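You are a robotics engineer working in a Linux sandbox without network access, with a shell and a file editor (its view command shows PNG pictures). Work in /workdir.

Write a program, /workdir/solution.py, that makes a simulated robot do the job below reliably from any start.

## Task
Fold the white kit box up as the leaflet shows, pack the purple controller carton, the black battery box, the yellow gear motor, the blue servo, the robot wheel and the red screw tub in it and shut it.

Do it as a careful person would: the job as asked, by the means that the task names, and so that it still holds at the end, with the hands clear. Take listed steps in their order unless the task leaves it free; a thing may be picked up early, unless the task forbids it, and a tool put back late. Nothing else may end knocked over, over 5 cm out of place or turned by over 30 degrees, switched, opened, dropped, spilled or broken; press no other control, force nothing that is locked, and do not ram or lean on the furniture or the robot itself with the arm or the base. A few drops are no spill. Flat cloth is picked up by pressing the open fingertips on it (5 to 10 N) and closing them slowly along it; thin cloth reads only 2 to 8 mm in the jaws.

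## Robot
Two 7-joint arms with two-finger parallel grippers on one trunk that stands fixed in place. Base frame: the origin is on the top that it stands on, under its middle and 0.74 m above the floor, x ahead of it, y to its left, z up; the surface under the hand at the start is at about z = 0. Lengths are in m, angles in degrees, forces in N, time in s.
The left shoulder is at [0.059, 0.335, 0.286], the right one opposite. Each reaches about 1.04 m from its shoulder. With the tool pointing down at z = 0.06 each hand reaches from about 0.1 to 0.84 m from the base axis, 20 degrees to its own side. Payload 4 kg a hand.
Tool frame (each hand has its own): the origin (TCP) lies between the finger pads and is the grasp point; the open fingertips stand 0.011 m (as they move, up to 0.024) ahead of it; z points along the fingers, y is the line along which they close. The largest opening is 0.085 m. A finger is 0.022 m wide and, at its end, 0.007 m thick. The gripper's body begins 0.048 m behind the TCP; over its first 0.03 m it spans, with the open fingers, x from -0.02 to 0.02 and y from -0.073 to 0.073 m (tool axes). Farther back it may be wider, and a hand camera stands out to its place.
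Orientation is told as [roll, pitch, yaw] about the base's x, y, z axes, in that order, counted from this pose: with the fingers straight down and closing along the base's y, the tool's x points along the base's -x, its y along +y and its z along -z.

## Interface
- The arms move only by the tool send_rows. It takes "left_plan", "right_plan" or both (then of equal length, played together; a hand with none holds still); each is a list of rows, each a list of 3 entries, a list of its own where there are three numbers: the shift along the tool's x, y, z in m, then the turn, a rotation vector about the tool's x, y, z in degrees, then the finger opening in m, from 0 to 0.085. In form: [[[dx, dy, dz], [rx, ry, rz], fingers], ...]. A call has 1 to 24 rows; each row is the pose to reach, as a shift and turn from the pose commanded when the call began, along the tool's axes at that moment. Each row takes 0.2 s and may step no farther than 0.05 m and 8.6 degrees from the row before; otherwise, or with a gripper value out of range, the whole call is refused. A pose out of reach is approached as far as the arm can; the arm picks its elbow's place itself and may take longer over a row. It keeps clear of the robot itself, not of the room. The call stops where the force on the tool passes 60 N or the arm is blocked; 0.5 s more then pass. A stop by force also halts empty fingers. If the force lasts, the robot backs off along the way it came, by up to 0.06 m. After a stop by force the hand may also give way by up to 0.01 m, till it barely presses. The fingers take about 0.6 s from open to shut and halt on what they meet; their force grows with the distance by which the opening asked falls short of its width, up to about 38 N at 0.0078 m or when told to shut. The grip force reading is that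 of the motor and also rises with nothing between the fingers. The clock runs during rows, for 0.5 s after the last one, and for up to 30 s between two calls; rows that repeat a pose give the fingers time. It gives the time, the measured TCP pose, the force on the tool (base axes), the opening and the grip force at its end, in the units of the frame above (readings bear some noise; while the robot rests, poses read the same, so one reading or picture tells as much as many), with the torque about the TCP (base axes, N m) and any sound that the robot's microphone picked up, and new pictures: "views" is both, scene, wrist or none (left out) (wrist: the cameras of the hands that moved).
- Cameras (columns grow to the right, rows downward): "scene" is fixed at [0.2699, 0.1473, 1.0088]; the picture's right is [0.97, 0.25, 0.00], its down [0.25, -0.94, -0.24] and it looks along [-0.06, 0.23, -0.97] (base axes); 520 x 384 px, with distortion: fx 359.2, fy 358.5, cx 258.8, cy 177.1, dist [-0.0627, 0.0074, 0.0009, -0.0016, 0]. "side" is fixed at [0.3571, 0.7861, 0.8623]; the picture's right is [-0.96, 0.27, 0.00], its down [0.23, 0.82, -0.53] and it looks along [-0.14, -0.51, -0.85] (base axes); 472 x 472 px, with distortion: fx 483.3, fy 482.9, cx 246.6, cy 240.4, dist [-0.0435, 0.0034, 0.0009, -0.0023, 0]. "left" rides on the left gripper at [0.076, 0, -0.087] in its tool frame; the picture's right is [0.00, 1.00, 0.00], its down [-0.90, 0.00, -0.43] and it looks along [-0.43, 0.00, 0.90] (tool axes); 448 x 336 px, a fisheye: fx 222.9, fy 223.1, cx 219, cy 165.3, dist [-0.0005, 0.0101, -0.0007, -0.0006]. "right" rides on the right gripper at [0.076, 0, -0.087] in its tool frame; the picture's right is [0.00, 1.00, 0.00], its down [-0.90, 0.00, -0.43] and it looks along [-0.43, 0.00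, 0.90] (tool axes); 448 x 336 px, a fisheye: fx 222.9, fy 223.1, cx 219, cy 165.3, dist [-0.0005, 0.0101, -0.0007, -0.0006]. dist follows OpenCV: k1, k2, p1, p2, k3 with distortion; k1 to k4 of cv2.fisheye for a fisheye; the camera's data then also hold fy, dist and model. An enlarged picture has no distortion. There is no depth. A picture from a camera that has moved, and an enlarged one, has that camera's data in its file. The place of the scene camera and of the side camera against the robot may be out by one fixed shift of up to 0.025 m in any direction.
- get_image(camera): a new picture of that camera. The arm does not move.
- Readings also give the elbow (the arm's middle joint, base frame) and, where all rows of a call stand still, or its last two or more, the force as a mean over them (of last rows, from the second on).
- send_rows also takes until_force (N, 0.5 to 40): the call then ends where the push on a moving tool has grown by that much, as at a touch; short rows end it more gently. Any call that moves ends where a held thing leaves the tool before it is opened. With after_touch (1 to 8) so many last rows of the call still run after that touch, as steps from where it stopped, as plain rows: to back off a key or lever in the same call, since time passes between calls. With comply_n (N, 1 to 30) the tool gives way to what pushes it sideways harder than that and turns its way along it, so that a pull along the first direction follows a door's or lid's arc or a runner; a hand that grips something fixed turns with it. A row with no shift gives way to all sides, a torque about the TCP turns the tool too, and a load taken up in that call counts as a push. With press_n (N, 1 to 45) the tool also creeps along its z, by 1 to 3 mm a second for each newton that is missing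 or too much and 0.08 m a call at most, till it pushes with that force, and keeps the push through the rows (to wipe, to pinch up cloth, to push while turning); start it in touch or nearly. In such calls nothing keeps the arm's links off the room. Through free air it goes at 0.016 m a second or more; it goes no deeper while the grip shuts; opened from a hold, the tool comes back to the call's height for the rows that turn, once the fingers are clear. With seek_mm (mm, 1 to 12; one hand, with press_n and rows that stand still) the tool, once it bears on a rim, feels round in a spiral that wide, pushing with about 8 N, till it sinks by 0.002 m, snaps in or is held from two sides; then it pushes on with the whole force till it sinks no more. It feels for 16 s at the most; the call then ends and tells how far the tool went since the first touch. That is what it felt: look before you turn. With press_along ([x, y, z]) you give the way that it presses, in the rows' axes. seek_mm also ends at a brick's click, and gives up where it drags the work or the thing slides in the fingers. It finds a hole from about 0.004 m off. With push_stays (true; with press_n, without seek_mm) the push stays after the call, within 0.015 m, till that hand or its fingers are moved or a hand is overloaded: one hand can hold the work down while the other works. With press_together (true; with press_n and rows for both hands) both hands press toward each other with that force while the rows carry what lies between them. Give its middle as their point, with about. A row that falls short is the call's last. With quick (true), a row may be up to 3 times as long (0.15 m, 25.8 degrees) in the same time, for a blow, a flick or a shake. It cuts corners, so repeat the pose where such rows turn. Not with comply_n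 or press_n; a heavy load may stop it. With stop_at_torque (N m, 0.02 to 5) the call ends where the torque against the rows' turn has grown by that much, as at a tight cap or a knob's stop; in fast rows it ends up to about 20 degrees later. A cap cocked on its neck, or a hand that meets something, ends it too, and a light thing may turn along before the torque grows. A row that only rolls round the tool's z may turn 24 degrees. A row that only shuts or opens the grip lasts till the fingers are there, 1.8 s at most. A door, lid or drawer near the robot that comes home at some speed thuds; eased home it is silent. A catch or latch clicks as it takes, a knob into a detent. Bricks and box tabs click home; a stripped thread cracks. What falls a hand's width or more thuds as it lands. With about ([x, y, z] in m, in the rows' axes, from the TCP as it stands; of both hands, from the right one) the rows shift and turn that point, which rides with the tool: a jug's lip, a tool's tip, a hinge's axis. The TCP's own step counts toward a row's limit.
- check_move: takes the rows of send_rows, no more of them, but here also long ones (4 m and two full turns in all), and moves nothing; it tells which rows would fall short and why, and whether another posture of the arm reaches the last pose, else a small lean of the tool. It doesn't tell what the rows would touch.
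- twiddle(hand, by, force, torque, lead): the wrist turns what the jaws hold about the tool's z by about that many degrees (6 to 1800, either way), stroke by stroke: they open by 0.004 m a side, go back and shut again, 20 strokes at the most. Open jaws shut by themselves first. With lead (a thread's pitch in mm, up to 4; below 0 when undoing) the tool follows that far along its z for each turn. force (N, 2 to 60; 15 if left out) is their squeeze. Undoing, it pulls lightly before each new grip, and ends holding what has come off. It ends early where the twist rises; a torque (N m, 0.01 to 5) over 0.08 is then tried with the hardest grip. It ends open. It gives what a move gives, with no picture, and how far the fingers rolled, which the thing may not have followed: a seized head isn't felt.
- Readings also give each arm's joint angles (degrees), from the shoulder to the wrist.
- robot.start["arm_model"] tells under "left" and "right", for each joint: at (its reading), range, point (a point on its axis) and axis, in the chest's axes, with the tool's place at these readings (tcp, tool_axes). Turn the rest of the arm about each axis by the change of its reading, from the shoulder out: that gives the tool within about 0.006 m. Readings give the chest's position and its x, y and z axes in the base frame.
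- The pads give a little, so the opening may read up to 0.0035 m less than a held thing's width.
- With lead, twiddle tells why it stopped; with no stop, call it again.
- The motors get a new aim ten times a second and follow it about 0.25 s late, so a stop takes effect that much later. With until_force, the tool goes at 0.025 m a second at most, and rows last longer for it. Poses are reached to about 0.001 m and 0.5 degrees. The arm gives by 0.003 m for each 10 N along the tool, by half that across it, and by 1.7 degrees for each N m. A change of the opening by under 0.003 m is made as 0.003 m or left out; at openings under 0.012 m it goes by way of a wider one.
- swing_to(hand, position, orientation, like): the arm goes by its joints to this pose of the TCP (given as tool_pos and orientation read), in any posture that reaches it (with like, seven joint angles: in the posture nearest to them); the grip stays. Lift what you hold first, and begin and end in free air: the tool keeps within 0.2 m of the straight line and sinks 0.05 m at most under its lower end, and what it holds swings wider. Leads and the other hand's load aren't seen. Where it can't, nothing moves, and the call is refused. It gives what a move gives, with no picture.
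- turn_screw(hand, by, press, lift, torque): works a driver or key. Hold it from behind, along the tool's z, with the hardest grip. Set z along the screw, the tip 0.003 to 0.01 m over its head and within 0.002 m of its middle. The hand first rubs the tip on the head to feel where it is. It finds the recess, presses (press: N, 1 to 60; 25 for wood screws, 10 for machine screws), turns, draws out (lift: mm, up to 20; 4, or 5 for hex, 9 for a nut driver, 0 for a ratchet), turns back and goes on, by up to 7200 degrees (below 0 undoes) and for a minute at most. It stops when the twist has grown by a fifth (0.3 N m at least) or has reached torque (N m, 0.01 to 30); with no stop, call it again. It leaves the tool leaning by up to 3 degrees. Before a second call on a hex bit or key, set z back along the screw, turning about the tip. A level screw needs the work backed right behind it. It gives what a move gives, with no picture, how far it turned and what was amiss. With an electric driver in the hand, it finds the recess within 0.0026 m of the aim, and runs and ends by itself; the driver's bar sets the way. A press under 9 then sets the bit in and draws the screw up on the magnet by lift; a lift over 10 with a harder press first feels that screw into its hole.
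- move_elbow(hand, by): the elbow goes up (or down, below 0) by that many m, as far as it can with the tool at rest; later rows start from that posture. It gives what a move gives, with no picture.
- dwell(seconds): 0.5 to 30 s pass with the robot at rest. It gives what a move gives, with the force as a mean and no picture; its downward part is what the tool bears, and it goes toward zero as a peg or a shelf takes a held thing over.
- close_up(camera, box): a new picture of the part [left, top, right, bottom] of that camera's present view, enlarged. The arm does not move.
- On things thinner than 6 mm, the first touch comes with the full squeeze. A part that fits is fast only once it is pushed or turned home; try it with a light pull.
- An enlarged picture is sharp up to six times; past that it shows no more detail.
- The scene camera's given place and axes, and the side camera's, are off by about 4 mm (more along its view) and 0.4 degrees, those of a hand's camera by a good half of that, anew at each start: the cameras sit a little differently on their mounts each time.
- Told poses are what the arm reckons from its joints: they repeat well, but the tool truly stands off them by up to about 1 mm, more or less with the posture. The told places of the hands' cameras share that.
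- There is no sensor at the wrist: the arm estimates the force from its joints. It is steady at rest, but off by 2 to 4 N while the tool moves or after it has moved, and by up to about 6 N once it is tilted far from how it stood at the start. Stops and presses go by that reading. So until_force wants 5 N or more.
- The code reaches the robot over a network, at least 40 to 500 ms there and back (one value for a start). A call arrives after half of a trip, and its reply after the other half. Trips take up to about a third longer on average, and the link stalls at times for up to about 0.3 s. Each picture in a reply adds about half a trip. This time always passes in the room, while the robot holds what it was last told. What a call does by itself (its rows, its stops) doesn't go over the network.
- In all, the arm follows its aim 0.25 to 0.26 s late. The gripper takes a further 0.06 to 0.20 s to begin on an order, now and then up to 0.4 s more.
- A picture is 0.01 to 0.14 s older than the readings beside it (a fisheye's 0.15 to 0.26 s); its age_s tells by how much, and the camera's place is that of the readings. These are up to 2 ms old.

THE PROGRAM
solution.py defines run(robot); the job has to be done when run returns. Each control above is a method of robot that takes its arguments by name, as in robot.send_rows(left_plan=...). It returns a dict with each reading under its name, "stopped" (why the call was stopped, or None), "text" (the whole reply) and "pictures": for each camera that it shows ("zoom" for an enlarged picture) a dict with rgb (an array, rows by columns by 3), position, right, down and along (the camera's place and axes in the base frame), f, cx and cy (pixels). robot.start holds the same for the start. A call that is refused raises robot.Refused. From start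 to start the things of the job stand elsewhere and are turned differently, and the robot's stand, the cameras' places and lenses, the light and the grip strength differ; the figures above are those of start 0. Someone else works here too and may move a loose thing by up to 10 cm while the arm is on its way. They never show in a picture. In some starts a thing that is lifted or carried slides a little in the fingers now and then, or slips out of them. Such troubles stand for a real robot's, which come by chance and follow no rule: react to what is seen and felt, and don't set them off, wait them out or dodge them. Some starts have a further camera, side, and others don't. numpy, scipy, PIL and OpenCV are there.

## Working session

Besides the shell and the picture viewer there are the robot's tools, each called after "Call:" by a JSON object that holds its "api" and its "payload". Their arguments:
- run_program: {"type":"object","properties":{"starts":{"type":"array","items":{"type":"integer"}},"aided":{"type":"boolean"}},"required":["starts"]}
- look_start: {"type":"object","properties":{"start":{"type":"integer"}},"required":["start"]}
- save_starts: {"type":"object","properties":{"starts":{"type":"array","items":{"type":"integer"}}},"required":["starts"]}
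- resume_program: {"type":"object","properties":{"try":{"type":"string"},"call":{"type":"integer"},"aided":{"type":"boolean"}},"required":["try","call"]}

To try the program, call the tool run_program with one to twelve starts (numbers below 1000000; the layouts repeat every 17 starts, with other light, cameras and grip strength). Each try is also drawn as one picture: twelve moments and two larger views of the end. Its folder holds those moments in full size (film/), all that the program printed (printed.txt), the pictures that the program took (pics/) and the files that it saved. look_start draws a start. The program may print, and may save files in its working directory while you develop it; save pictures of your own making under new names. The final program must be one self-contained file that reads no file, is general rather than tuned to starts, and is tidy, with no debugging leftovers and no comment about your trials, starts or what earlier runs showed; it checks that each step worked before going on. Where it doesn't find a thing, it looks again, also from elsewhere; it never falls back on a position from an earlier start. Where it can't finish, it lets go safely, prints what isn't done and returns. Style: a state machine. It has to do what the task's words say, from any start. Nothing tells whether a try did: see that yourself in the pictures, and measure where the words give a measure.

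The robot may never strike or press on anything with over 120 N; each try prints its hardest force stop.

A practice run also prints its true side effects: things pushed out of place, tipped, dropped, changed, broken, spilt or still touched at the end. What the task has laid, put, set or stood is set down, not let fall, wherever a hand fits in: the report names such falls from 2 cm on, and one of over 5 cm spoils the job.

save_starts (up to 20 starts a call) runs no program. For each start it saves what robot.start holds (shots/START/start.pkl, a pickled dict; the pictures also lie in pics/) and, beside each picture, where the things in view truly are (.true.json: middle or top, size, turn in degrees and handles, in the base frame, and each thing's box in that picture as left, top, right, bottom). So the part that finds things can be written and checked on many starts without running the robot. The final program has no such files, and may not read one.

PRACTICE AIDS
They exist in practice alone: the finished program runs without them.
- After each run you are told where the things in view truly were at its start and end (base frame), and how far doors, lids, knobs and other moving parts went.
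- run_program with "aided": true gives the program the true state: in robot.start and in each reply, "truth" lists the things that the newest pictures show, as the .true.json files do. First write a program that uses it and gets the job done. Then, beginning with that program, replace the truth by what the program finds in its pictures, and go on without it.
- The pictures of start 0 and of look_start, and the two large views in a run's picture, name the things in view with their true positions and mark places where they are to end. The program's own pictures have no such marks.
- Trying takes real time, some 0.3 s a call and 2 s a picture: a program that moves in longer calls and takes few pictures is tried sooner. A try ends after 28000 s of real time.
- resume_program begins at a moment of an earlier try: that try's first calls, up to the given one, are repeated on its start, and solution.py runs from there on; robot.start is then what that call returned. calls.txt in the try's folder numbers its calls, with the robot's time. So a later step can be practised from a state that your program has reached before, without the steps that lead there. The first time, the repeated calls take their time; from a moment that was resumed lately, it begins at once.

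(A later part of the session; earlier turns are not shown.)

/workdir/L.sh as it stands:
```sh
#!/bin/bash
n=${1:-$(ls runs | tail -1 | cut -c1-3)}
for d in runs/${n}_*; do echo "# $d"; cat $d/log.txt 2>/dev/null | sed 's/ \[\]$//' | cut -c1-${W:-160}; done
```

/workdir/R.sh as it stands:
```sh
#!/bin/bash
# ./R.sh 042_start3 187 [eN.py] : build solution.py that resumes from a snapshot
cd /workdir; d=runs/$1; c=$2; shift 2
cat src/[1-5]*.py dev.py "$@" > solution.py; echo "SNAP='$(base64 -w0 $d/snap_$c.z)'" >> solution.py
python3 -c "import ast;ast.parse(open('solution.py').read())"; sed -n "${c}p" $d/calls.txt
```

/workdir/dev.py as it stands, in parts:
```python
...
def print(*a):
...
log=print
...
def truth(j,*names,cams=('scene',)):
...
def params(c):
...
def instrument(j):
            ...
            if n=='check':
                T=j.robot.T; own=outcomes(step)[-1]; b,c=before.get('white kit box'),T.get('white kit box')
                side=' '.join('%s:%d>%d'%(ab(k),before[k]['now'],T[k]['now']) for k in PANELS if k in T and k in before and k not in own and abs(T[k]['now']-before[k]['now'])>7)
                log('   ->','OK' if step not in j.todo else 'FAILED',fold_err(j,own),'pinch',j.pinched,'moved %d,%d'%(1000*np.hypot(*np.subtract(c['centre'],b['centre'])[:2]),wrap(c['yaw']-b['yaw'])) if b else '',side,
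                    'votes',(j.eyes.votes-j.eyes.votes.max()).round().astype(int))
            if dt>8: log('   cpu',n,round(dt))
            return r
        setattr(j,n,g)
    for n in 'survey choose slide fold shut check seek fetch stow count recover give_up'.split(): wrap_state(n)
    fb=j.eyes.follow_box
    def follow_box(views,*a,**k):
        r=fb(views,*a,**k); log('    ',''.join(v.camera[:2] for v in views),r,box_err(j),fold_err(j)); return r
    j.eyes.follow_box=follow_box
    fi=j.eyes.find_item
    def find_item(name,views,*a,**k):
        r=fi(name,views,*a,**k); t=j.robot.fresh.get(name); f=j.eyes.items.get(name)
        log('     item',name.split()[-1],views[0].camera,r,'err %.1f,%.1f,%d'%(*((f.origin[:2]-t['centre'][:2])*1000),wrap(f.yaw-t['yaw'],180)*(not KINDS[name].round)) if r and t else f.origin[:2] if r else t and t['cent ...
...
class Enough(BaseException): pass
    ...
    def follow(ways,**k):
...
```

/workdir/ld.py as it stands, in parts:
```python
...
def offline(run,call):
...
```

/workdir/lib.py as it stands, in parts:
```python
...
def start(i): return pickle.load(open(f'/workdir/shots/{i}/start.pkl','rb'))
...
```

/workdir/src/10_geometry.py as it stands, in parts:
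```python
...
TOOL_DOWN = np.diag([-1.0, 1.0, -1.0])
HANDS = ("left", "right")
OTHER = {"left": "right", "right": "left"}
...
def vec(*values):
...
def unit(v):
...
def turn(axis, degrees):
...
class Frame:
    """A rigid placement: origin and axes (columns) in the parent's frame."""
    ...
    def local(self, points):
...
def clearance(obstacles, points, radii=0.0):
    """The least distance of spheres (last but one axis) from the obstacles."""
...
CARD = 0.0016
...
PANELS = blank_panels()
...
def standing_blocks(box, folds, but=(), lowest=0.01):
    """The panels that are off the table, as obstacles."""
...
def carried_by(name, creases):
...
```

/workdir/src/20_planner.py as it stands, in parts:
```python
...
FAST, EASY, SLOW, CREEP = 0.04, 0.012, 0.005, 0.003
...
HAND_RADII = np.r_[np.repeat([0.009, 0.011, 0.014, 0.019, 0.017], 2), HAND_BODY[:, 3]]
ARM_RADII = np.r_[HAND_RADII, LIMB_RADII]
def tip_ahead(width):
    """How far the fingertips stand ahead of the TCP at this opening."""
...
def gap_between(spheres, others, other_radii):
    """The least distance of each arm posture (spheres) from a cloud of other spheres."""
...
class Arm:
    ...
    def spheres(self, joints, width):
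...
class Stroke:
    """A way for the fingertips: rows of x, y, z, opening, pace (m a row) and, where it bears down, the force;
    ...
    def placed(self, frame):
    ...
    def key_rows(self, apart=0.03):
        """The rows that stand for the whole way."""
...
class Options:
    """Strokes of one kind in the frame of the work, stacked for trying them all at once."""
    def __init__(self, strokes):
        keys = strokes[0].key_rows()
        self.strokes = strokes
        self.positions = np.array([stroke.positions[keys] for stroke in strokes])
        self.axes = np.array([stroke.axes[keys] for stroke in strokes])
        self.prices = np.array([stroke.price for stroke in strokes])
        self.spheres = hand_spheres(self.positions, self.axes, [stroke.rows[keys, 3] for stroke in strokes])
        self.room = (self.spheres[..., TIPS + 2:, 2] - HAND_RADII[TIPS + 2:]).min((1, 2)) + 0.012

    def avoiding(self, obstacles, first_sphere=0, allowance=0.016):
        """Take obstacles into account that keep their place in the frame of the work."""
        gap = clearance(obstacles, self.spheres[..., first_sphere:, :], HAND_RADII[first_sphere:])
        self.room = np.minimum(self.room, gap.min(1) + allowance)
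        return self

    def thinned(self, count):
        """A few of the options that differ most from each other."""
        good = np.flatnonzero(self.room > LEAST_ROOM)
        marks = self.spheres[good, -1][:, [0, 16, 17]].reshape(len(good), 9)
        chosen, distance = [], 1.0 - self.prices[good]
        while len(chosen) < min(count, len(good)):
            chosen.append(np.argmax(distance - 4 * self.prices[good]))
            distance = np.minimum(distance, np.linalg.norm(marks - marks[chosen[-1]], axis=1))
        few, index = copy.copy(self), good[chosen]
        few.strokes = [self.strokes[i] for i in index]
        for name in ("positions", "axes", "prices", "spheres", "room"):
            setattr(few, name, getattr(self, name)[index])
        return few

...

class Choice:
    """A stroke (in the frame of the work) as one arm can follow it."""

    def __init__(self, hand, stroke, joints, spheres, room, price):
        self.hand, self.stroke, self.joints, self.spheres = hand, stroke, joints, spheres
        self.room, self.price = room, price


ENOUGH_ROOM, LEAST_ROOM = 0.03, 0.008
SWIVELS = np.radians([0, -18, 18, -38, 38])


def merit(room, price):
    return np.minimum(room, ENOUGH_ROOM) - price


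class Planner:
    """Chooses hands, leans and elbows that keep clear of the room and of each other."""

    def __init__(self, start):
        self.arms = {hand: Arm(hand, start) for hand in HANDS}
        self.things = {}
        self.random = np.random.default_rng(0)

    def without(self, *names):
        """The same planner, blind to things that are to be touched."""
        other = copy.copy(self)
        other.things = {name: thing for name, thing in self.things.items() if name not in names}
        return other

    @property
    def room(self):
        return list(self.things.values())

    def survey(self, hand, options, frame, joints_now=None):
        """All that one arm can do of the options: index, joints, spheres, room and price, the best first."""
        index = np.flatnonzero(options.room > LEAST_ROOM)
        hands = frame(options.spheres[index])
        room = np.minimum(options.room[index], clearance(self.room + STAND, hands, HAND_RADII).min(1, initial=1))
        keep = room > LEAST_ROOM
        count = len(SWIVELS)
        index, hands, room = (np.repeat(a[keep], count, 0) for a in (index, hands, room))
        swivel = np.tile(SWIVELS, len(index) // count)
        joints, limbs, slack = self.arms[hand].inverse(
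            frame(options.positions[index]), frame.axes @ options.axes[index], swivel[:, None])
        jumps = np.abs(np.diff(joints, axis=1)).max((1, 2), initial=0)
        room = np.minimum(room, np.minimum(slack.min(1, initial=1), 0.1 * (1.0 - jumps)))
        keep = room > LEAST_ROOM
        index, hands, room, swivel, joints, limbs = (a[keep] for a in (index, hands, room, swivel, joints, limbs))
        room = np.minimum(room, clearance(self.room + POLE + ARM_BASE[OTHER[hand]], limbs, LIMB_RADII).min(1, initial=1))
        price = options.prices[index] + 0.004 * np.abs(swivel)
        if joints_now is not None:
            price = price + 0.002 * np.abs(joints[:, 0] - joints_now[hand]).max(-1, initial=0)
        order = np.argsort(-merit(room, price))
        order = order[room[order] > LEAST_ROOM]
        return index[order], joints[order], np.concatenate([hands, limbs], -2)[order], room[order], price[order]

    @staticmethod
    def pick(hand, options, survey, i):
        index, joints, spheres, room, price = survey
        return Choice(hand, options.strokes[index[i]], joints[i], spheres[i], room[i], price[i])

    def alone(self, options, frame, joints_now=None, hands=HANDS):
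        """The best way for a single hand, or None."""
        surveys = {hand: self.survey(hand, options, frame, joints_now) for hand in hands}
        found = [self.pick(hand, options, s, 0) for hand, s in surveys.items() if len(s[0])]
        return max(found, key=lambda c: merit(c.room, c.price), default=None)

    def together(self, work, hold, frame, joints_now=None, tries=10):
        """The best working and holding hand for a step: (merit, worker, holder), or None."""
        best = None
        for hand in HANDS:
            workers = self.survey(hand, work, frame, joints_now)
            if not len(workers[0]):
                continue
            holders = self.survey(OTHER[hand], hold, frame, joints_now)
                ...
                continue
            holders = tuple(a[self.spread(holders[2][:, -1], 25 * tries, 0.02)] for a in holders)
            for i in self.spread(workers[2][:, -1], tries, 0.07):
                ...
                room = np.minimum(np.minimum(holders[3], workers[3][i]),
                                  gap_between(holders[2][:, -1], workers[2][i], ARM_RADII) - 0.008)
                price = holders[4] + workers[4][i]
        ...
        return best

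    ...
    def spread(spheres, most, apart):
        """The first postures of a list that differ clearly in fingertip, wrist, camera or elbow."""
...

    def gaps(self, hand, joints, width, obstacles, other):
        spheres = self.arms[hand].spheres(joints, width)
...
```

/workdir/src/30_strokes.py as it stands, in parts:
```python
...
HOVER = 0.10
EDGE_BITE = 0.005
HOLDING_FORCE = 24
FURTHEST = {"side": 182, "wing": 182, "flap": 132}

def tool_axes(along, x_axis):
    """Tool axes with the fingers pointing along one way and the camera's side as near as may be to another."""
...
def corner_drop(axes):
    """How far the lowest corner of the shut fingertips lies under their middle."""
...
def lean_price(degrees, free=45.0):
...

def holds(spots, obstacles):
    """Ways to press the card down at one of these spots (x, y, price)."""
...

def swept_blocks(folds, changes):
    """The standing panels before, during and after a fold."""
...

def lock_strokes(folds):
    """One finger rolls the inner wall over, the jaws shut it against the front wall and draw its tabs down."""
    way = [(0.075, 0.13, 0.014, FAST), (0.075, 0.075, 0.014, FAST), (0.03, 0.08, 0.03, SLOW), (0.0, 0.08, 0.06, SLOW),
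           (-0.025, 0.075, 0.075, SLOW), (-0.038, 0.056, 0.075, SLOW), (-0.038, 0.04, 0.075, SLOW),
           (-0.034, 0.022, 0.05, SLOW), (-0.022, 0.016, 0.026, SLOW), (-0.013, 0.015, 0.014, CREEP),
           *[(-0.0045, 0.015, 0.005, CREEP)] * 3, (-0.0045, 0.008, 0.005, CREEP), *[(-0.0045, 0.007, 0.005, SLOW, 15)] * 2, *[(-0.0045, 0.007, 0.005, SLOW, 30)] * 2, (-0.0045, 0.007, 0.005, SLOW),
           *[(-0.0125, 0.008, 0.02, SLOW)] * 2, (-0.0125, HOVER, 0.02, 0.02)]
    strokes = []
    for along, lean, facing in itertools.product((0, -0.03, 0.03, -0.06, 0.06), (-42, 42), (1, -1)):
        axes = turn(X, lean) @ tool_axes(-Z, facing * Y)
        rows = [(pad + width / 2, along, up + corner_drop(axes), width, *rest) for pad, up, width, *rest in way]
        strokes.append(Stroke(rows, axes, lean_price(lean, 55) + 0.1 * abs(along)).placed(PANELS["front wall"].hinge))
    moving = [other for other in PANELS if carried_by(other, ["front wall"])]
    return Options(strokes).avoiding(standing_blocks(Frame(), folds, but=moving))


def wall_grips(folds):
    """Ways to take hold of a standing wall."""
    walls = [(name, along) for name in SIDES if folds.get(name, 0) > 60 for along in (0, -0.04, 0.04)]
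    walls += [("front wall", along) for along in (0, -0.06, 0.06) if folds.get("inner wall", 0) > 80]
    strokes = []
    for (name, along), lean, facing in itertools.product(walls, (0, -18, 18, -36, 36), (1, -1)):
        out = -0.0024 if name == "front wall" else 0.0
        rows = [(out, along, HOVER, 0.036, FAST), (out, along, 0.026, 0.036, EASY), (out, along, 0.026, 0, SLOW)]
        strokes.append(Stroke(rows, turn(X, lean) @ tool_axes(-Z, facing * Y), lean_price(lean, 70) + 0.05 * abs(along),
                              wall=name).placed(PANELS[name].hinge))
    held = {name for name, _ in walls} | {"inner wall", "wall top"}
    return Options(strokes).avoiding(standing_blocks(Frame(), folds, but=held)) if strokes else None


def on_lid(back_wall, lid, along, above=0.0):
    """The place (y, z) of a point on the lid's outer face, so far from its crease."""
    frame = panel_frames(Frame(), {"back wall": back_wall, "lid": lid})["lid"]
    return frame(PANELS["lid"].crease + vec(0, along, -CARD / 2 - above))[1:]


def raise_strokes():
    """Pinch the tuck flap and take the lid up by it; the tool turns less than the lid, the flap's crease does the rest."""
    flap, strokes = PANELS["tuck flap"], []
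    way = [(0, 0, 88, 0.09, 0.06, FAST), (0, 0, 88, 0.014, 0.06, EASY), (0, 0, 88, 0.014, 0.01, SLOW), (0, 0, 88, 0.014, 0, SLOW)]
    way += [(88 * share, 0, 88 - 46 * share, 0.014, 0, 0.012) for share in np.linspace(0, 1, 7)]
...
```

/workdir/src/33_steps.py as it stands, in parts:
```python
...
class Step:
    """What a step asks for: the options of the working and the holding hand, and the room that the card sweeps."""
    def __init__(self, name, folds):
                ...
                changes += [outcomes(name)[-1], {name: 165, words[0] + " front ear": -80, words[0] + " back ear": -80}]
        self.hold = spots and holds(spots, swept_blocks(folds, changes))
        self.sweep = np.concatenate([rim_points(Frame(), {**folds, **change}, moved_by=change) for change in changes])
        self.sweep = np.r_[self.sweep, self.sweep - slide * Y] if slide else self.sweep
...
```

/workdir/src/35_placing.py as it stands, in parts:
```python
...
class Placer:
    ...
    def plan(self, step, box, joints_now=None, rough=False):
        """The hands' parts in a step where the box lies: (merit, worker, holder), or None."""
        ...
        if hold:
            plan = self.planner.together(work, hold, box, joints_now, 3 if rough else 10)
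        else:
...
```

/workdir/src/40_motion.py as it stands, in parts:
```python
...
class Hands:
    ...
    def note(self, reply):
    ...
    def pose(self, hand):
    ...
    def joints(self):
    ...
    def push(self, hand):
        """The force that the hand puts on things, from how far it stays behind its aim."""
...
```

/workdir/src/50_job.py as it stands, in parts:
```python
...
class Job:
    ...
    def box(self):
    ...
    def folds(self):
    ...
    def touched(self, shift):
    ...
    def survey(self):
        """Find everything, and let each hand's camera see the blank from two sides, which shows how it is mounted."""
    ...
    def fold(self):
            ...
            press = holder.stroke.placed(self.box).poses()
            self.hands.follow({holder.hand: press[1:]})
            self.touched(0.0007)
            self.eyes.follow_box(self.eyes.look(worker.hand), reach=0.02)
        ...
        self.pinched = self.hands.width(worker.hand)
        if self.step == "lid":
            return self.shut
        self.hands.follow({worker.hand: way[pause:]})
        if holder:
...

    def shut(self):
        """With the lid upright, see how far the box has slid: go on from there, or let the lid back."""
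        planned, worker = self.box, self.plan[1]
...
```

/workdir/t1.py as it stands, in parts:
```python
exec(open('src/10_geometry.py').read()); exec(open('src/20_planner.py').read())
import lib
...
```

```bash
cd /workdir && cp -r src src_bak3 && python3 - <<'E'
import re
p='src/30_strokes.py'; s=open(p).read()
a=s.index('def lock_strokes'); b=s.index('def wall_grips')
s=s[:a]+'''def lock_strokes(folds):
    """One finger rolls the inner wall over the ears and the jaws shut it against the front wall.

    The way is that of the inner finger's pad: outward, up, the opening, the tool's slant and the pace."""
    if folds.get("wall top", 0) + folds.get("inner wall", 0) < CURLED_OVER:
        way = [(0.075, 0.13, 0.014, 0, FAST), (0.075, 0.075, 0.014, 0, FAST), (0.03, 0.08, 0.03, 0, SLOW),
               (0.0, 0.08, 0.06, 0, SLOW), (-0.025, 0.075, 0.075, 0, SLOW), (-0.038, 0.056, 0.075, 0, SLOW),
               (-0.038, 0.04, 0.075, 0, SLOW)]
    else:
        way = [(-0.03, 0.13, 0.084, 14, FAST), (-0.03, 0.056, 0.084, 14, EASY), (-0.08, 0.064, 0.084, 14, SLOW),
               (-0.036, 0.058, 0.04, 14, SLOW), (-0.038, 0.04, 0.042, 0, SLOW)]
    way += [(-0.034, 0.022, 0.05, 0, SLOW), (-0.022, 0.016, 0.026, 0, SLOW), (-0.013, 0.015, 0.014, 0, CREEP),
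            *[(-0.0045, 0.015, 0.005, 0, CREEP)] * 3, *[(-0.0125, 0.015, 0.02, 0, SLOW)] * 2, (-0.0125, HOVER, 0.02, 0, 0.02)]
    strokes = []
    for along, lean, facing in itertools.product((0, -0.03, 0.03, -0.06, 0.06), (0, -12, 12, -24, 24, -35, 35), (1, -1)):
        upright = turn(X, lean) @ tool_axes(-Z, facing * Y)
        rows = [(*(vec(pad, along, up + corner_drop(upright)) + turn(Y, slant) @ X * width / 2), width, pace)
                for pad, up, width, slant, pace in way]
        stroke = Stroke(rows, [turn(Y, slant) @ upright for *_, slant, _ in way], lean_price(lean, 55) + 0.03 * abs(along),
                        pause=len(way) - 3)
        strokes.append(stroke.placed(PANELS["front wall"].hinge))
    moving = [other for other in PANELS if carried_by(other, ["front wall"])]
    return Options(strokes).avoiding(standing_blocks(Frame(), folds, but=moving))


def seating_holds(obstacles):
    """Hold the floor down, then press on the top of the front wall, which sends the tabs home."""
    strokes = []
    for end, lean, slant, roll in itertools.product((1, -1), (0, 15, 30, 42), (0, -14, 14), range(0, 360, 90)):
        axes = turn(Y, end * lean) @ turn(X, slant) @ turn(Z, roll) @ TOOL_DOWN
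        top = vec(end * 0.076, -0.072, 0.0546 + corner_drop(turn(Y, lean) @ turn(Z, roll)))
        for x, y, price in ((0.07, 0.01, 0), (0.03, 0.02, 0), (0.03, 0.045, 0.001), (0.06, 0.105, 0.003)):
            rows = pressing_rows(end * x, y, axes)
            rows += [rows[1], rows[0], (*(top + 0.04 * Z), 0, 0.025), (*(top + 0.006 * Z), 0, EASY), (*top, 0, SLOW, 15),
                     *[(*top, 0, SLOW, SEATING_FORCE)] * 3, (*top, 0, SLOW, 12), (*(top + 0.06 * Z), 0, 0.02)]
            strokes.append(Stroke(rows, axes, price + lean_price(lean, 80) + lean_price(slant, 35)))
    return Options(strokes).avoiding(obstacles, keys=slice(2))


'''+s[b:]
s=s.replace('''HOLDING_FORCE = 24
''','''HOLDING_FORCE, SEATING_FORCE = 24, 38
CURLED_OVER = 75
''')
a=s.index('def holds('); b=s.index('def swept_blocks')
s=s[:a]+'''def pressing_rows(x, y, axes):
    touch = vec(x, y, CARD + corner_drop(axes))
    return [(*(touch + unit(Z - axes[:, 2]) * HOVER), 0, FAST), (*(touch + 0.008 * Z), 0, FAST), (*touch, 0, SLOW),
            (*touch, 0, 0.008, HOLDING_FORCE)]


def holds(spots, obstacles):
    """Ways to press the card down at one of these spots (x, y, price)."""
    return Options([Stroke(pressing_rows(x, y, axes), axes, price + lean_price(lean, 80))
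                    for lean, axes in leaning_tools((0, 15, 30, 45)) for x, y, price in spots]).avoiding(obstacles)


'''+s[b:]
open(p,'w').write(s)

p='src/20_planner.py'; s=open(p).read()
s=s.replace('''    def avoiding(self, obstacles, first_sphere=0, allowance=0.016):
        """Take obstacles into account that keep their place in the frame of the work."""
        gap = clearance(obstacles, self.spheres[..., first_sphere:, :], HAND_RADII[first_sphere:])
''','''    def avoiding(self, obstacles, keys=slice(None), allowance=0.016):
        """Take obstacles into account that keep their place in the frame of the work."""
        gap = clearance(obstacles, self.spheres[:, keys], HAND_RADII)
''')
s=s.replace('''gap_between(holders[2][:, -1], workers[2][i], ARM_RADII) - 0.008)''','''gap_between(holders[2][:, 1:], workers[2][i], ARM_RADII).min(1) - 0.008)''')
s=s.replace('''self.spread(holders[2][:, -1], 25 * tries, 0.02)''','''self.spread(holders[2][:, 1], 25 * tries, 0.02)''')
open(p,'w').write(s)

p='src/33_steps.py'; s=open(p).read()
s=s.replace('''        self.hold = spots and holds(spots, swept_blocks(folds, changes))
''','''        swept = swept_blocks(folds, changes)
        self.hold = seating_holds(swept) if name == "inner wall" else spots and holds(spots, swept)
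''')
open(p,'w').write(s)

p='src/50_job.py'; s=open(p).read()
s=s.replace('''            self.hands.follow({holder.hand: press[1:]})
            self.touched(0.0007)''','''            self.hands.follow({holder.hand: press[1:4]})
            self.touched(0.0007)''')
s=s.replace('''        if self.step == "lid":
            return self.shut
''','''        if self.step in ("inner wall", "lid"):
            return self.shut if self.step == "lid" else self.seat
''')
s=s.replace('''    def shut(self):
''','''    def seat(self):
        """While the jaws hold the two walls together, the other hand presses on their top; it stays till the jaws are out."""
        _, worker, holder = self.plan
        way, press = worker.stroke.placed(self.box).poses(worker.stroke.note["pause"]), holder.stroke.placed(self.box).poses(4)
        for hand, poses in ((holder.hand, press[:-2]), (worker.hand, way[:-1]), (holder.hand, press[-2:-1]),
                            (worker.hand, way[-1:]), (holder.hand, press[-1:])):
            self.hands.follow({hand: poses})
        return self.check

    def shut(self):
''')
open(p,'w').write(s)
s=open('dev.py').read()
s=s.replace("'survey choose slide fold shut check","'survey choose slide fold seat shut check")
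open('dev.py','w').write(s)
E
grep -n "first_sphere\|avoiding(" src/*.py | cut -c1-150
cat > q1.py <<'E'
exec(open('/workdir/ld.py').read())
j=offline('046_start24',192)
st=Step('inner wall',j.folds)
print(st.hold.strokes[0].key_rows(), st.hold.strokes[0].rows[st.hold.strokes[0].key_rows()])
print(len(st.hold.room),(st.hold.room>0.008).sum(),(st.hold.room>0.02).sum(), (st.work.room>0.008).sum(),(st.work.room>0.02).sum())
t=time.time(); p=j.placer.plan(st,j.box,j.hands.joints()); print(time.time()-t, p[0],params(p[1]),params(p[2]),p[1].stroke.rows[0])
t=time.time(); p=j.placer.plan(st,j.box,j.hands.joints(),rough=True); print(time.time()-t, p and p[0])
E
ls runs/046_start24 | head -20; python3 q1.py
```

```text
src/20_planner.py:175:    def avoiding(self, obstacles, keys=slice(None), allowance=0.016):
src/30_strokes.py:44:                    for lean, axes in leaning_tools((0, 15, 30, 45)) for x, y, price in spots]).avoiding(obstacles)
src/30_strokes.py:87:    return edge_strokes(panel.hinge, way, spots).avoiding(standing_blocks(Frame(), flat, but=[name]))
src/30_strokes.py:98:    return edge_strokes(wall.hinge, way, spots).avoiding(standing_blocks(Frame(), folds, but=moving))
src/30_strokes.py:121:    return Options(strokes).avoiding(standing_blocks(Frame(), folds, but=moving))
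src/30_strokes.py:146:    return Options(strokes).avoiding(standing_blocks(Frame(), folds, but=moving))
src/30_strokes.py:160:    return Options(strokes).avoiding(obstacles, keys=slice(2))
src/30_strokes.py:174:    return Options(strokes).avoiding(standing_blocks(Frame(), folds, but=held)) if strokes else None
src/50_job.py:66:            options.avoiding(standing_blocks(self.box, self.folds), allowance=-0.02)
calls.txt
film
film.png
log.txt
pics
printed.txt
res.pkl
snap_157.z
snap_192.z
solution.py
[0, 2, 8, 13] [[ 0.07    0.01    0.1016  0.      0.04    0.    ]
 [ 0.07    0.01    0.0016  0.      0.005   0.    ]
 [ 0.076  -0.072   0.0546  0.      0.005  15.    ]
 [ 0.076  -0.072   0.1146  0.      0.02    0.    ]]
384 204 68 48 22
0.5312960147857666 0.0033474045274498702 r z[0.2 0. ] x[-1.  0.] @[   0 -120] l z[-0.5 -0.2] x[-0.1  1. ] @[30 20] [ 0.     -0.1568  0.1323  0.014   0.04    0.    ]
0.07319331169128418 None
```

```bash
cd /workdir && cat >> q1.py <<'E'
p=j.placer.plan(st,j.box,j.hands.joints())
print(p[1].room,p[1].price,p[2].room,p[2].price,gap_between(p[2].spheres,p[1].spheres,ARM_RADII))
print((st.work.room.reshape(5,7,2)[...,0]*1000).round())
print((st.hold.room.reshape(2,4,3,4,4)[0,:,:,:2].reshape(12,-1)*1000).round())
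for h in HANDS:
    for o in (st.work,st.hold):
        s=j.planner.survey(h,o,j.box); print(h,len(s[0]),(s[3][:5]*1000).round(),(s[4][:5]*1000).round())
E
python3 q1.py
```

```text
[0, 2, 8, 13] [[ 0.07    0.01    0.1016  0.      0.04    0.    ]
 [ 0.07    0.01    0.0016  0.      0.005   0.    ]
 [ 0.076  -0.072   0.0546  0.      0.005  15.    ]
 [ 0.076  -0.072   0.1146  0.      0.02    0.    ]]
384 204 68 48 22
0.5924193859100342 0.0033474045274498702 r z[0.2 0. ] x[-1.  0.] @[   0 -120] l z[-0.5 -0.2] x[-0.1  1. ] @[30 20] [ 0.     -0.1568  0.1323  0.014   0.04    0.    ]
0.09517431259155273 None
0.04070325671673508 0.0030442347002474506 0.010667986083999948 0.004276346856302627 [0.0567 0.0411 0.0193 0.0258]
[[45. 37. 41. 29. 31. 22. 24.]
 [19. 21. 14. 23. 10.  9.  8.]
 [17. 12. 20.  7. 22.  6. 23.]
 [ 8.  8.  9.  8.  9.  8.  9.]
 [ 7.  7.  7.  7.  6.  7.  6.]]
[[ 3. 11. 12.  8.  9. 23. 12. 29.]
 [18. 16. 12. 24. 10. 32. 13. 40.]
 [-3. -3. 18.  3.  4. 13. 11. 16.]
 [ 4. 11.  7. 10.  3. 20. 10. 29.]
 [16. 12.  7. 25.  3. 20. 10. 40.]
 [-2. -2. 18.  4.  3. 12. 10. 14.]
 [ 1. 10.  4.  8.  1. 12. -0. 30.]
 [ 2. 11.  6. 23.  2. 11.  9. 40.]
 [-2. -2. 13.  2.  2. 10.  4. 15.]
 [ 5. 10.  0.  5.  7.  9.  3. 29.]
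 [-0. 11.  6. 21.  6. 10.  9. 30.]
 [-0.  3.  6.  2.  6. 10. -3. 19.]]
left 65 [34. 34. 34. 34. 34.] [1. 2. 2. 2. 3.]
left 159 [32. 32. 32. 32. 32.] [5. 5. 7. 7. 7.]
right 174 [45. 45. 37. 37. 41.] [0. 0. 1. 1. 1.]
right 296 [36. 27. 27. 36. 36.] [2. 0. 0. 3. 3.]
```

```bash
cd /workdir && python3 - <<'E'
p='src/30_strokes.py'; s=open(p).read()
a=s.index('def seating_holds'); b=s.index('def wall_grips')
s=s[:a]+'''def seating_holds(obstacles):
    """Hold the floor down, then press on the top of the front wall, which sends the tabs home."""
    strokes = []
    for end, lean, slant, roll in itertools.product((1, -1), (0, 15, 30, 42), (0, -14, 14), range(0, 360, 90)):
        rolled = turn(Z, roll) @ TOOL_DOWN
        top = vec(end * 0.08, -0.072, 0.0546 + corner_drop(turn(Y, lean) @ rolled))
        seating = [(*(top + 0.04 * Z), 0, 0.025), (*(top + 0.006 * Z), 0, EASY), (*top, 0, SLOW, 15),
                   *[(*top, 0, SLOW, SEATING_FORCE)] * 3, (*top, 0, SLOW, 12), (*(top + 0.06 * Z), 0, 0.02)]
        for x, y, back, price in ((0.03, 0.035, 0, 0), (0.03, 0.035, 22, 0.001), (0.06, 0.105, 0, 0.003)):
            low, high = (turn(Y, end * a) @ turn(X, b) @ rolled for a, b in ((min(lean, 30), slant - back), (lean, slant)))
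            rows = pressing_rows(end * x, y, low)
            strokes.append(Stroke(rows + rows[1::-1] + seating, [low] * 6 + [high] * len(seating),
                                  price + lean_price(lean, 80) + lean_price(slant, 35)))
    return Options(strokes).avoiding(obstacles, keys=slice(2))


'''+s[b:]
s=s.replace('''    moving = [other for other in PANELS if carried_by(other, ["front wall"])]
    return Options(strokes).avoiding(standing_blocks(Frame(), folds, but=moving))


def seating''','''    moving = [other for other in PANELS if carried_by(other, ["front wall"]) or "front ear" in other]
    return Options(strokes).avoiding(standing_blocks(Frame(), folds, but=moving))


def seating''')
open(p,'w').write(s)
E
sed -i 's/reshape(2,4,3,4,4)\[0,:,:,:2\]/reshape(2,4,3,4,3)[0,:,:,:]/' q1.py; python3 q1.py
```

```text
[0, 2, 8, 13] [[ 0.03    0.035   0.1016  0.      0.04    0.    ]
 [ 0.03    0.035   0.0016  0.      0.005   0.    ]
 [ 0.08   -0.072   0.0546  0.      0.005  15.    ]
 [ 0.08   -0.072   0.1146  0.      0.02    0.    ]]
288 178 62 70 64Traceback (most recent call last):
  File "/workdir/q1.py", line 6, in <module>
    t=time.time(); p=j.placer.plan(st,j.box,j.hands.joints()); print(time.time()-t, p[0],params(p[1]),params(p[2]),p[1].stroke.rows[0])
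                                                                                    ~^^^
TypeError: 'NoneType' object is not subscriptable
```

```bash
cd /workdir && cat > q1.py <<'E'
exec(open('/workdir/ld.py').read())
j=offline('046_start24',192)
st=Step('inner wall',j.folds)
print((st.work.room.reshape(5,7,2)[...,0]*1000).round())
print((st.hold.room.reshape(2,4,3,4,3)[0].reshape(12,-1)*1000).round())
for h in HANDS:
    for o in (st.work,st.hold):
        s=j.planner.survey(h,o,j.box); print(h,len(s[0]),(s[3][:5]*1000).round(),(s[4][:5]*1000).round())
for h in HANDS:
    w=j.planner.survey(h,st.work,j.box); o=j.planner.survey(OTHER[h],st.hold,j.box)
    G=np.array([gap_between(o[2][:,1:],w[2][i],ARM_RADII).min(1) for i in range(len(w[0]))])
    R=np.minimum(np.minimum(w[3][:,None],o[3]),G-0.008); M=merit(R,w[4][:,None]+o[4])
    i,k=np.unravel_index(M.argmax(),M.shape); print(h,M.max(),G[i,k],i,k,j.planner.spread(w[2][:,-1],10,0.07), st.work.strokes[w[0][i]].rows[0],st.work.strokes[w[0][i]].axes[0][:,2])
E
python3 q1.py
```

```text
[[70. 54. 71. 37. 60. 28. 41.]
 [70. 60. 64. 33. 52.  9. 40.]
 [70. 61. 71. 49. 69. 38. 46.]
 [48. 51. 37. 48. 27. 24. 17.]
 [44. 34. 50. 24. 52. 16. 53.]]
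[[17. 10.  8. 14. 13. 29. 17. 10.  8. 35. 13. 29.]
 [ 9. 13. 24. 21.  0. 40.  9. 13. 24. 21.  0. 40.]
 [10. 11.  3. 18. 25. 16. 10. 11.  3. 13. 27. 16.]
 [13.  3. 10. 12. 11. 29. 13.  3. 10. 20. 11. 29.]
 [ 0.  7. 25. 19. -2. 40.  0.  7. 25. 19. -2. 40.]
 [10.  5.  4. 17. 21. 14. 10.  5.  4. 11. 21. 14.]
 [12.  3.  8.  3.  9. 30. 12.  3.  8. 12.  9. 30.]
 [-2.  4. 23. 11. -2. 40. -2.  4. 23. 11. -2. 40.]
 [10.  3.  2. 11. 12. 15. 10.  3.  2.  1. 12. 15.]
 [12.  3.  8.  3.  9. 30. 12.  3.  8. 12.  9. 30.]
 [-2.  4. 23. 11. -2. 40. -2.  4. 23. 11. -2. 40.]
 [10.  3.  2. 11. 12. 15. 10.  3.  2.  1. 12. 15.]]
left 86 [34. 34. 34. 34. 50.] [1. 2. 2. 2. 3.]
left 100 [29. 29. 29. 29. 29.] [5. 5. 7. 7. 7.]
right 226 [66. 66. 42. 71. 63.] [0. 0. 1. 1. 1.]
right 194 [35. 35. 35. 35. 27.] [0. 1. 1. 3. 0.]
left -0.0018851728749275211 0.01025670212507248 37 39 [ 0  3  7  8 30 32 43 58 59] [ 0.06   -0.1568  0.13    0.014   0.04    0.    ] [ 0.  0. -1.]
right 0.0160451793609979 0.02884481194615364 44 10 [ 0  1 14 15 20 64 68 69 70 71] [-0.06   -0.1568  0.13    0.014   0.04    0.    ] [ 0.  0. -1.]
```

```bash
cd /workdir && python3 - <<'E'
p='src/30_strokes.py'; s=open(p).read()
s=s.replace('''        for x, y, back, price in ((0.03, 0.035, 0, 0), (0.03, 0.035, 22, 0.001), (0.06, 0.105, 0, 0.003)):
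            low, high = (turn(Y, end * a) @ turn(X, b) @ rolled for a, b in ((min(lean, 30), slant - back), (lean, slant)))''','''        for x, y, aside, back in ((0.015, 0.045, 22, 0), (0.0, 0.05, 10, 22), (0.04, 0.035, 15, 0)):
            low, high = (turn(Y, end * a) @ turn(X, b) @ rolled for a, b in ((min(lean, aside), slant - back), (lean, slant)))''')
s=s.replace('''                                  price + lean_price(lean, 80) + lean_price(slant, 35)))''','''                                  lean_price(lean, 80) + lean_price(slant, 35)))''')
open(p,'w').write(s)
p='src/20_planner.py'; s=open(p).read()
a=s.index('    def together('); b=s.index('    @staticmethod\n    def spread')
s=s[:a]+'''    def together(self, work, hold, frame, joints_now=None, tries=8):
        """The best working and holding hand for a step: (merit, worker, holder), or None."""
        best = None
        for hand in HANDS:
            workers = self.survey(hand, work, frame, joints_now)
            if not len(workers.room):
                continue
            holders = self.survey(OTHER[hand], hold, frame, joints_now)
            if not len(holders.room):
                continue
            workers, holders = (self.spread(survey, 25 * tries, 0.02) for survey in (workers, holders))
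            for worker in self.spread(workers, tries, 0.07).choices():
                if best and merit(worker.room, worker.price) < best[0]:
                    break
                holder = holders.partner(worker)[1]
                value, worker = workers.partner(holder)
                if value + worker.price + holder.price > LEAST_ROOM and (not best or value > best[0]):
                    best = (value, worker, holder)
        return best

'''+s[b:]
a=s.index('    @staticmethod\n    def spread'); b=s.index('    def gaps(')
s=s[:a]+s[b:]
s=s.replace('''self.spread(survey, 25 * tries, 0.02) for survey''','''survey.spread(25 * tries, 0.02) for survey''').replace('''for worker in self.spread(workers, tries, 0.07).choices():''','''for worker in workers.spread(tries, 0.07):''')
s=s.replace("if not len(workers.room):","if not workers:").replace("if not len(holders.room):","if not holders:")
a=s.index('class Choice:'); b=s.index('class Planner')
s=s[:a]+'''ENOUGH_ROOM, LEAST_ROOM = 0.03, 0.008
SWIVELS = np.radians([0, -18, 18, -38, 38])

# A stroke (in the frame of the work) as one arm can follow it.
Choice = collections.namedtuple("Choice", "hand stroke joints spheres room price")


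def merit(room, price):
    return np.minimum(room, ENOUGH_ROOM) - price


class Survey:
    """The choices that one arm has, the best first."""

    def __init__(self, hand, *columns):
        self.hand, self.columns = hand, columns
        self.strokes, self.joints, self.spheres, self.room, self.price = columns

    def __len__(self):
        return len(self.room)

    def __getitem__(self, i):
        return Choice(self.hand, *(column[i] for column in self.columns))

    def only(self, index):
        return Survey(self.hand, *(column[index] for column in self.columns))

    def spread(self, most, apart):
        """The first choices that differ clearly in fingertip, wrist, camera or elbow."""
        marks = self.spheres[:, -1, [0, 16, 17, len(HAND_RADII) + 5]] * np.array([1, 1, 0.6, 0.5])[:, None]
        marks = np.concatenate([marks, self.spheres[:, 1, [0, 16]]], 1)
        free, chosen = np.ones(len(marks), bool), []
        while free.any() and len(chosen) < most:
            chosen.append(np.argmax(free))
            free &= np.linalg.norm(marks - marks[chosen[-1]], axis=-1).max(-1) > apart
        return self.only(chosen)

    def partner(self, other):
        """The choice that goes best with one of the other arm, and the merit of the two."""
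        gap = gap_between(self.spheres[:, 1:], other.spheres[1:], ARM_RADII).min(1) - 0.008
        merits = merit(np.minimum(np.minimum(self.room, other.room), gap), self.price + other.price)
        return merits.max(), self[merits.argmax()]


'''+s[b:]
s=s.replace('''        """All that one arm can do of the options: index, joints, spheres, room and price, the best first."""''','''        """All that one arm can do of the options."""''')
s=s.replace('''        order = order[room[order] > LEAST_ROOM]
        return index[order], joints[order], np.concatenate([hands, limbs], -2)[order], room[order], price[order]

    @staticmethod
    def pick(hand, options, survey, i):
        index, joints, spheres, room, price = survey
        return Choice(hand, options.strokes[index[i]], joints[i], spheres[i], room[i], price[i])
''','''        survey = Survey(hand, options.strokes[index], joints, np.concatenate([hands, limbs], -2), room, price)
        return survey.only(order[room[order] > LEAST_ROOM])
''')
s=s.replace('''        surveys = {hand: self.survey(hand, options, frame, joints_now) for hand in hands}
        found = [self.pick(hand, options, s, 0) for hand, s in surveys.items() if len(s[0])]
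        return max(found, key=lambda c: merit(c.room, c.price), default=None)''','''        surveys = [self.survey(hand, options, frame, joints_now) for hand in hands]
        return max((survey[0] for survey in surveys if survey), key=lambda c: merit(c.room, c.price), default=None)''')
s=s.replace('''        self.strokes = strokes
        self.positions''','''        self.strokes = np.array(strokes, object)
        self.positions''')
s=s.replace('''        few.strokes = [self.strokes[i] for i in index]
        for name in ("positions",''','''        for name in ("strokes", "positions",''')
open(p,'w').write(s)
p='src/35_placing.py'; s=open(p).read()
s=s.replace("3 if rough else 10)","2 if rough else 8)")
open(p,'w').write(s)
E
cat > q1.py <<'E'
exec(open('/workdir/ld.py').read())
j=offline('046_start24',192)
st=Step('inner wall',j.folds)
print((st.hold.room.reshape(2,4,3,4,3)[0].reshape(12,-1)*1000).round())
for r in (False,True):
    t=time.time(); p=j.placer.plan(st,j.box,j.hands.joints(),rough=r); print(time.time()-t, p and (p[0],params(p[1]),params(p[2])))
E
python3 q1.py; sed -n '/def key_rows/,/^Pose/p' src/20_planner.py
```

```text
[[25. 43. 13. 12. 17. 14. 25. 43. 13. 26. 17. 35.]
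 [26. 35. -0. 13. 19. 21. 26. 35. -0. 13. 19. 21.]
 [18. 40. 10. 11. 21. 18. 18. 40. 10. 14. 21. 13.]
 [12. 37. 13. 10.  6. 12. 12. 37. 13. 25.  6. 20.]
 [13. 32.  1. 10. 12. 19. 13. 32.  1. 10. 12. 19.]
 [18. 31. 10. 10. 14. 17. 18. 31. 10. 12. 14. 11.]
 [ 6. 37. 13.  6.  6. 12.  6. 37. 13. 15.  6. 20.]
 [ 8. 32.  1.  9. 12. 19.  8. 32.  1.  9. 12. 19.]
 [17. 31. 10.  8. 14. 17. 17. 31. 10.  8. 14. 11.]
 [ 6. 37. 13.  6.  6. 12.  6. 37. 13. 15.  6. 20.]
 [ 8. 32.  1.  9. 12. 19.  8. 32.  1.  9. 12. 19.]
 [17. 31. 10.  8. 14. 17. 17. 31. 10.  8. 14. 11.]]
0.5412547588348389 (np.float64(0.01224935607007904), 'r z[0.2 0. ] x[-1.  0.] @[ -30 -120]', 'l z[-0.3 -0.2] x[-0.1  1. ] @[40 35]')
0.05477309226989746 (np.float64(0.006513947671341845), 'r z[0.4 0. ] x[-0.9  0. ] @[   0 -120]', 'l z[-0.3  0. ] x[0. 1.] @[15 45]')
    def key_rows(self, apart=0.03):
        """The rows that stand for the whole way."""
        marks, keys = self.rows[:, :4], {0, len(self.rows) - 1}
        while True:
            distance = np.linalg.norm(marks[:, None] - marks[sorted(keys)], axis=-1).min(1)
            if distance.max() < apart:
                return sorted(keys)
            keys.add(int(distance.argmax()))


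Pose = collections.namedtuple("Pose", "position axes width pace load", defaults=[FAST, 0.0])
```

```bash
cd /workdir && python3 - <<'E'
p='src/20_planner.py'; s=open(p).read()
s=s.replace("gap_between(self.spheres[:, 1:], other.spheres[1:], ARM_RADII)","gap_between(self.spheres, other.spheres, ARM_RADII)")
open(p,'w').write(s)
E
python3 q1.py | tail -2
cat > e23.py <<'E'
def dev_hook(j):
    f=j.hands.follow; names=['front wall','wall top','inner wall']
    def follow(ways,**k):
        (h,way),*more=ways.items()
        if more or not j.unchecked or (len(way)>11 and not TRACE_ALL): return f(ways,**k)
        for i,p in enumerate(way):
            f({h:[p]},**k); q=j.hands.pose(h); tip=j.box.local(q.position+tip_ahead(q.width)*q.axes[:,2])
            log('  %s %2d tip %s w%.1f F%s'%(h[0],i,(tip*1000).round().astype(int),q.width*1000,(j.hands.push(h)@j.box.axes).round().astype(int)),truth(j,*names,cams=(j.plan[1].hand,)))
        return True
    j.hands.follow=follow
    c=j.check
    def check():
        n=j.unchecked; r=c()
        if n=='inner wall': raise Enough
        return r
    j.check=check
TRACE_ALL=False
E
./R.sh 046_start24 192 e23.py
```

```text
0.7606151103973389 (np.float64(0.01224935607007904), 'r z[0.2 0. ] x[-1.  0.] @[ -30 -120]', 'l z[-0.3 -0.2] x[-0.1  1. ] @[40 35]')
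0.06616950035095215 (np.float64(0.006513947671341845), 'r z[0.4 0. ] x[-0.9  0. ] @[   0 -120]', 'l z[-0.3  0. ] x[0. 1.] @[15 45]')
192 355.4 s get_image
```

Call:
{"api": "resume_program", "payload": {"try": "046_start24", "call": 192, "aided": true}}

```text
start 24: the program ran to its end; ended at 407 s after 41 calls; force stops 0; side effects: none; picture: runs/047_start24/film.png
truly, at the start (base frame, m): white kit box middle [0.288, 0.365, 0.001], turned 143.0 degrees; purple controller carton middle [0.616, 0.633, 0.013], turned -127.0 degrees; white kit box inside top [0.288, 0.365, 0.002], turned 143.0 degrees; black battery box middle [0.562, 0.563, 0.013], turned -130.0 degrees; yellow gear motor middle [0.555, 0.679, 0.014], turned -126.0 degrees; blue servo middle [0.503, 0.608, 0.012], turned -129.0 degrees; robot wheel middle [0.495, 0.726, 0.013], turned -125.0 degrees; red screw tub middle [0.441, 0.656, 0.014], turned -128.0 degrees; goods tray middle [0.528, 0.645, 0.005], turned -128.0 degrees; box leaflet middle [0.524, 0.168, 0.133], turned -137.0 degrees; white kit box inner wall middle [0.384, 0.492, 0.001], turned to -0.0 degrees (shut 90.0, open 0.0); white kit box wall top middle [0.367, 0.469, 0.001], turned to -0.0 degrees (shut 90.0, open 0.0); white kit box front wall middle [0.35, 0.446, 0.001], turned to -0.0 degrees (shut 90.0, open 0.0); white kit box left lid wing middle [0.26, 0.133, 0.001], turned to 0.0 degrees (shut 90.0, open 0.0); white kit box right front ear middle [0.248, 0.523, 0.001], turned to -0.0 degrees (shut 90.0, open 0.0); white kit box left back ear middle [0.329, 0.208, 0.001], turned to 0.0 degrees (shut 90.0, open 0.0)
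truly, at the end (base frame, m): white kit box middle [0.207, 0.197, 0.001], turned -17.0 degrees; purple controller carton middle [0.616, 0.633, 0.013], turned -127.0 degrees; white kit box inside top [0.208, 0.198, 0.002], turned -17.0 degrees; black battery box middle [0.562, 0.563, 0.013], turned -130.0 degrees; yellow gear motor middle [0.555, 0.679, 0.014], turned -126.0 degrees; blue servo middle [0.503, 0.608, 0.012], turned -129.0 degrees; robot wheel middle [0.495, 0.726, 0.013], turned -125.0 degrees; red screw tub middle [0.441, 0.656, 0.014], turned -128.0 degrees; white kit box wall top middle [0.187, 0.128, 0.054], turned to 94.9 degrees (shut 90.0, open 0.0); white kit box front wall middle [0.186, 0.126, 0.028], turned to 89.5 degrees (shut 90.0, open 0.0); white kit box inner wall middle [0.187, 0.131, 0.028], turned to 84.3 degrees (shut 90.0, open 0.0); white kit box right front ear middle [0.255, 0.107, 0.027], turned to 89.6 degrees (shut 90.0, open 0.0); white kit box right side middle [0.304, 0.168, 0.028], turned to 89.7 degrees (shut 90.0, open 0.0); white kit box left side middle [0.111, 0.226, 0.028], turned to 89.7 degrees (shut 90.0, open 0.0); white kit box right back ear middle [0.298, 0.245, 0.028], turned to 91.5 degrees (shut 90.0, open 0.0); white kit box left back ear middle [0.158, 0.286, 0.028], turned to 93.6 degrees (shut 90.0, open 0.0)
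truly, parts that move: white kit box inner wall turns from 90 (shut) to 0 (open) degrees: -0 at the start, -0.1 to 127.1 on the way, 84.3 at the end; white kit box wall top turns from 90 (shut) to 0 (open) degrees: -0 at the start, -0.1 to 96.1 on the way, 94.9 at the end; white kit box front wall turns from 90 (shut) to 0 (open) degrees: -0 at the start, -0.1 to 90.5 on the way, 89.5 at the end; white kit box left lid wing turns from 90 (shut) to 0 (open) degrees: 0 at the start, 0 to 0 on the way, 0 at the end; white kit box right front ear turns from 90 (shut) to 0 (open) degrees: -0 at the start, -0 to 95.1 on the way, 89.6 at the end; white kit box left back ear turns from 90 (shut) to 0 (open) degrees: 0 at the start, 0 to 93.7 on the way, 93.6 at the end; white kit box right back ear turns from 90 (shut) to 0 (open) degrees: 91.6 at the start, 91.5 to 91.6 on the way, 91.5 at the end; white kit box right side turns from 90 (shut) to 0 (open) degrees: 88.3 at the start, 87 to 89.7 on the way, 89.7 at the end
```

```bash
cd /workdir && W=170 ./L.sh
```

```text
# runs/047_start24
FOLD inner wall t=355 call=192 m12 r z[0.2 0. ] x[-1.  0.] @[ -30 -120] | l z[-0.3 -0.2] x[-0.1  1. ] @[40 35]
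     rilesc seen box 207,197,-16 d0.6 err 0.3,-0.0,-0.6 wt=38/6 iw=10/42
     ri seen box 207,197,-16 d1.1 err 0.5,-0.3,-0.5 wt=39/6 iw=12/42
SEAT inner wall t=384 call=203 
  l  0 tip [40 34 15] w0.0 F[ 0  1 -2] fw=90 wt=54 iw=125 box -0.5,0.3,0.5 t0
  l  1 tip [ 53  48 105] w0.0 F[ 0 -1 -2] fw=90 wt=55 iw=125 box -0.5,0.3,0.5 t0
  l  2 tip [ 81 -72  97] w0.0 F[-1  1  0] fw=90 wt=55 iw=125 box -0.2,-0.7,-0.5 t0
  l  3 tip [ 81 -71  63] w0.0 F[-1 -2 -1] fw=90 wt=55 iw=125 box -0.2,-0.7,-0.5 t0
  l  4 tip [ 80 -72  57] w0.0 F[  0  -1 -17] fw=90 wt=56 iw=124 box -0.2,-0.7,-0.5 t0
   sound click, click
  l  5 tip [ 80 -71  54] w0.0 F[ -1  -1 -32] fw=90 wt=91 iw=90 box -0.2,-0.7,-0.5 t0
  l  6 tip [ 80 -72  54] w0.0 F[ -1  -1 -32] fw=90 wt=92 iw=89 box -0.2,-0.7,-0.5 t0
  l  7 tip [ 80 -72  54] w0.0 F[ -1  -1 -32] fw=90 wt=92 iw=88 box 0.8,-0.4,-0.5 t0
  r  0 tip [-30 -72  18] w20.1 F[ 0 -1  0] fw=90 wt=96 iw=85 box 0.8,-0.4,-0.5 t0
  r  1 tip [-30 -72  17] w20.1 F[ 0 -1  0] fw=90 wt=96 iw=84 box 0.8,-0.4,-0.5 t0
  l  0 tip [ 80 -71  54] w0.0 F[-1 -2 -6] fw=90 wt=96 iw=84 box -0.2,-0.7,-0.5 t0
  r  0 tip [-30 -72 103] w20.1 F[ 0  0 -1] fw=90 wt=96 iw=84 box -0.2,-0.7,-0.5 t0
  l  0 tip [ 81 -71 117] w0.0 F[-1 -1 -1] fw=90 wt=95 iw=84 box -0.2,-0.7,-0.5 t0
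CHECK inner wall t=405 call=229 
     leriscsi seen box 207,196,-16 d0.7 err 0.4,-0.7,0.2 wt=87/95 iw=97/84
   -> OK fw=91/90 wt=87/95 iw=97/84 pinch 0.0065 moved 0,0  votes [-22083 -11224  -7724      0]
ENOUGH
```

```bash
cd /workdir; ls runs/04[12]*/snap_* | awk -F/ '{split($3,a,"[_.]"); if(!($2 in m)||a[2]<m[$2]) m[$2]=a[2]} END{for(k in m) printf "%s:%s ",k,m[k]}'; echo; cat t4.py | head -40; python3 - <<'E'
import lib
T=lib.truth(5); print([ (k) for k in T if 'kit box ' not in k]); st=lib.start(5); print([k for k in st if k not in('pictures','text')])
print({i:('side' in lib.start(i)['pictures']) for i in range(34)})
E
```

```text
042_start27:31 042_start29:35 042_start22:33 042_start24:32 042_start26:33 042_start17:32 
import os; os.environ['OMP_NUM_THREADS']='1'
exec(open('/workdir/ld.py').read())
pc=None
for i in map(int,sys.argv[1:]):
    st=lib.start(i); T=lib.truth(i); pl=Planner(st); b=T['white kit box']; box=Frame.on_table(*b['centre'][:2],b['yaw'])
    R=load_snap(open(f'/workdir/rooms/{i}.z','rb').read()); pl.things=R['things']
    pc=pc or Placer(pl); pc.planner=pl; pc.table=R['table']; pc.tray=R['tray']
    for n,k in KINDS.items():
        t=T[n]; pc.pickers[n]=[h for h in HANDS if pl.without('tray').alone(pick_strokes(k,GRIP_LEANS),Frame.on_table(*t['centre'][:2],t['yaw']),None,(h,))]
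    stages=[list(s) for s in STAGES]; folds={}; out=[''.join('-lrb'[('left' in v)+2*('right' in v)] for v in pc.pickers.values())]; t0=time.time(); moves=0
    while stages:
        plans=[(pc.plan(Step(s,folds),box),s) for s in stages[0]]
        plans=[p for p in plans if p[0] and p[0][0]>GOOD_MERIT-0.003*moves]
        if plans:
            p,s=max(plans,key=lambda p:p[0][0]); z=p[1].stroke.axes[0][2,2]
            if s not in KINDS: out.append('%s:%s%d/%d'%(ab(s),p[1].hand[0],p[0]*1000,np.degrees(np.arccos(-z))+.5))
            stages[0].remove(s); folds.update(outcomes(s)[-1]); stages=[s for s in stages if s]; moves=0; continue
        m=pc.move(box,folds,stages)
        moves+=1
        if moves>MOST_SLIDES: out.append('STUCK'); break
        if m is None: out.append('[none]'); continue
        g=m[0][-1]; out.append('[%s %d,%d,%d]'%(m[1].hand[0],*(g.origin[:2]*100),g.yaw)); box=g
    print(i,' '.join(out),round(time.time()-t0),flush=True)
['white kit box', 'purple controller carton', 'black battery box', 'yellow gear motor', 'blue servo', 'robot wheel', 'red screw tub', 'box leaflet', 'goods tray', 'yellow polishing cloth']
['stopped', 'time', 'left_tool_pos', 'left_orientation', 'left_wrist_force', 'left_ft_torque', 'left_width', 'left_gripper_force', 'left_joint angles', 'left_elbow', 'right_tool_pos', 'right_orientation', 'right_wrist_force', 'right_ft_torque', 'right_width', 'right_gripper_force', 'right_joint angles', 'right_elbow', 'chest position', 'chest axes', 'arm_model']
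{0: True, 1: True, 2: True, 3: True, 4: True, 5: True, 6: True, 7: True, 8: True, 9: True, 10: True, 11: True, 12: True, 13: True, 14: True, 15: True, 16: True, 17: True, 18: True, 19: True, 20: True, 21: True, 22: True, 23: True, 24: True, 25: True, 26: True, 27: True, 28: True, 29: True, 30: True, 31: True, 32: True, 33: True}
```

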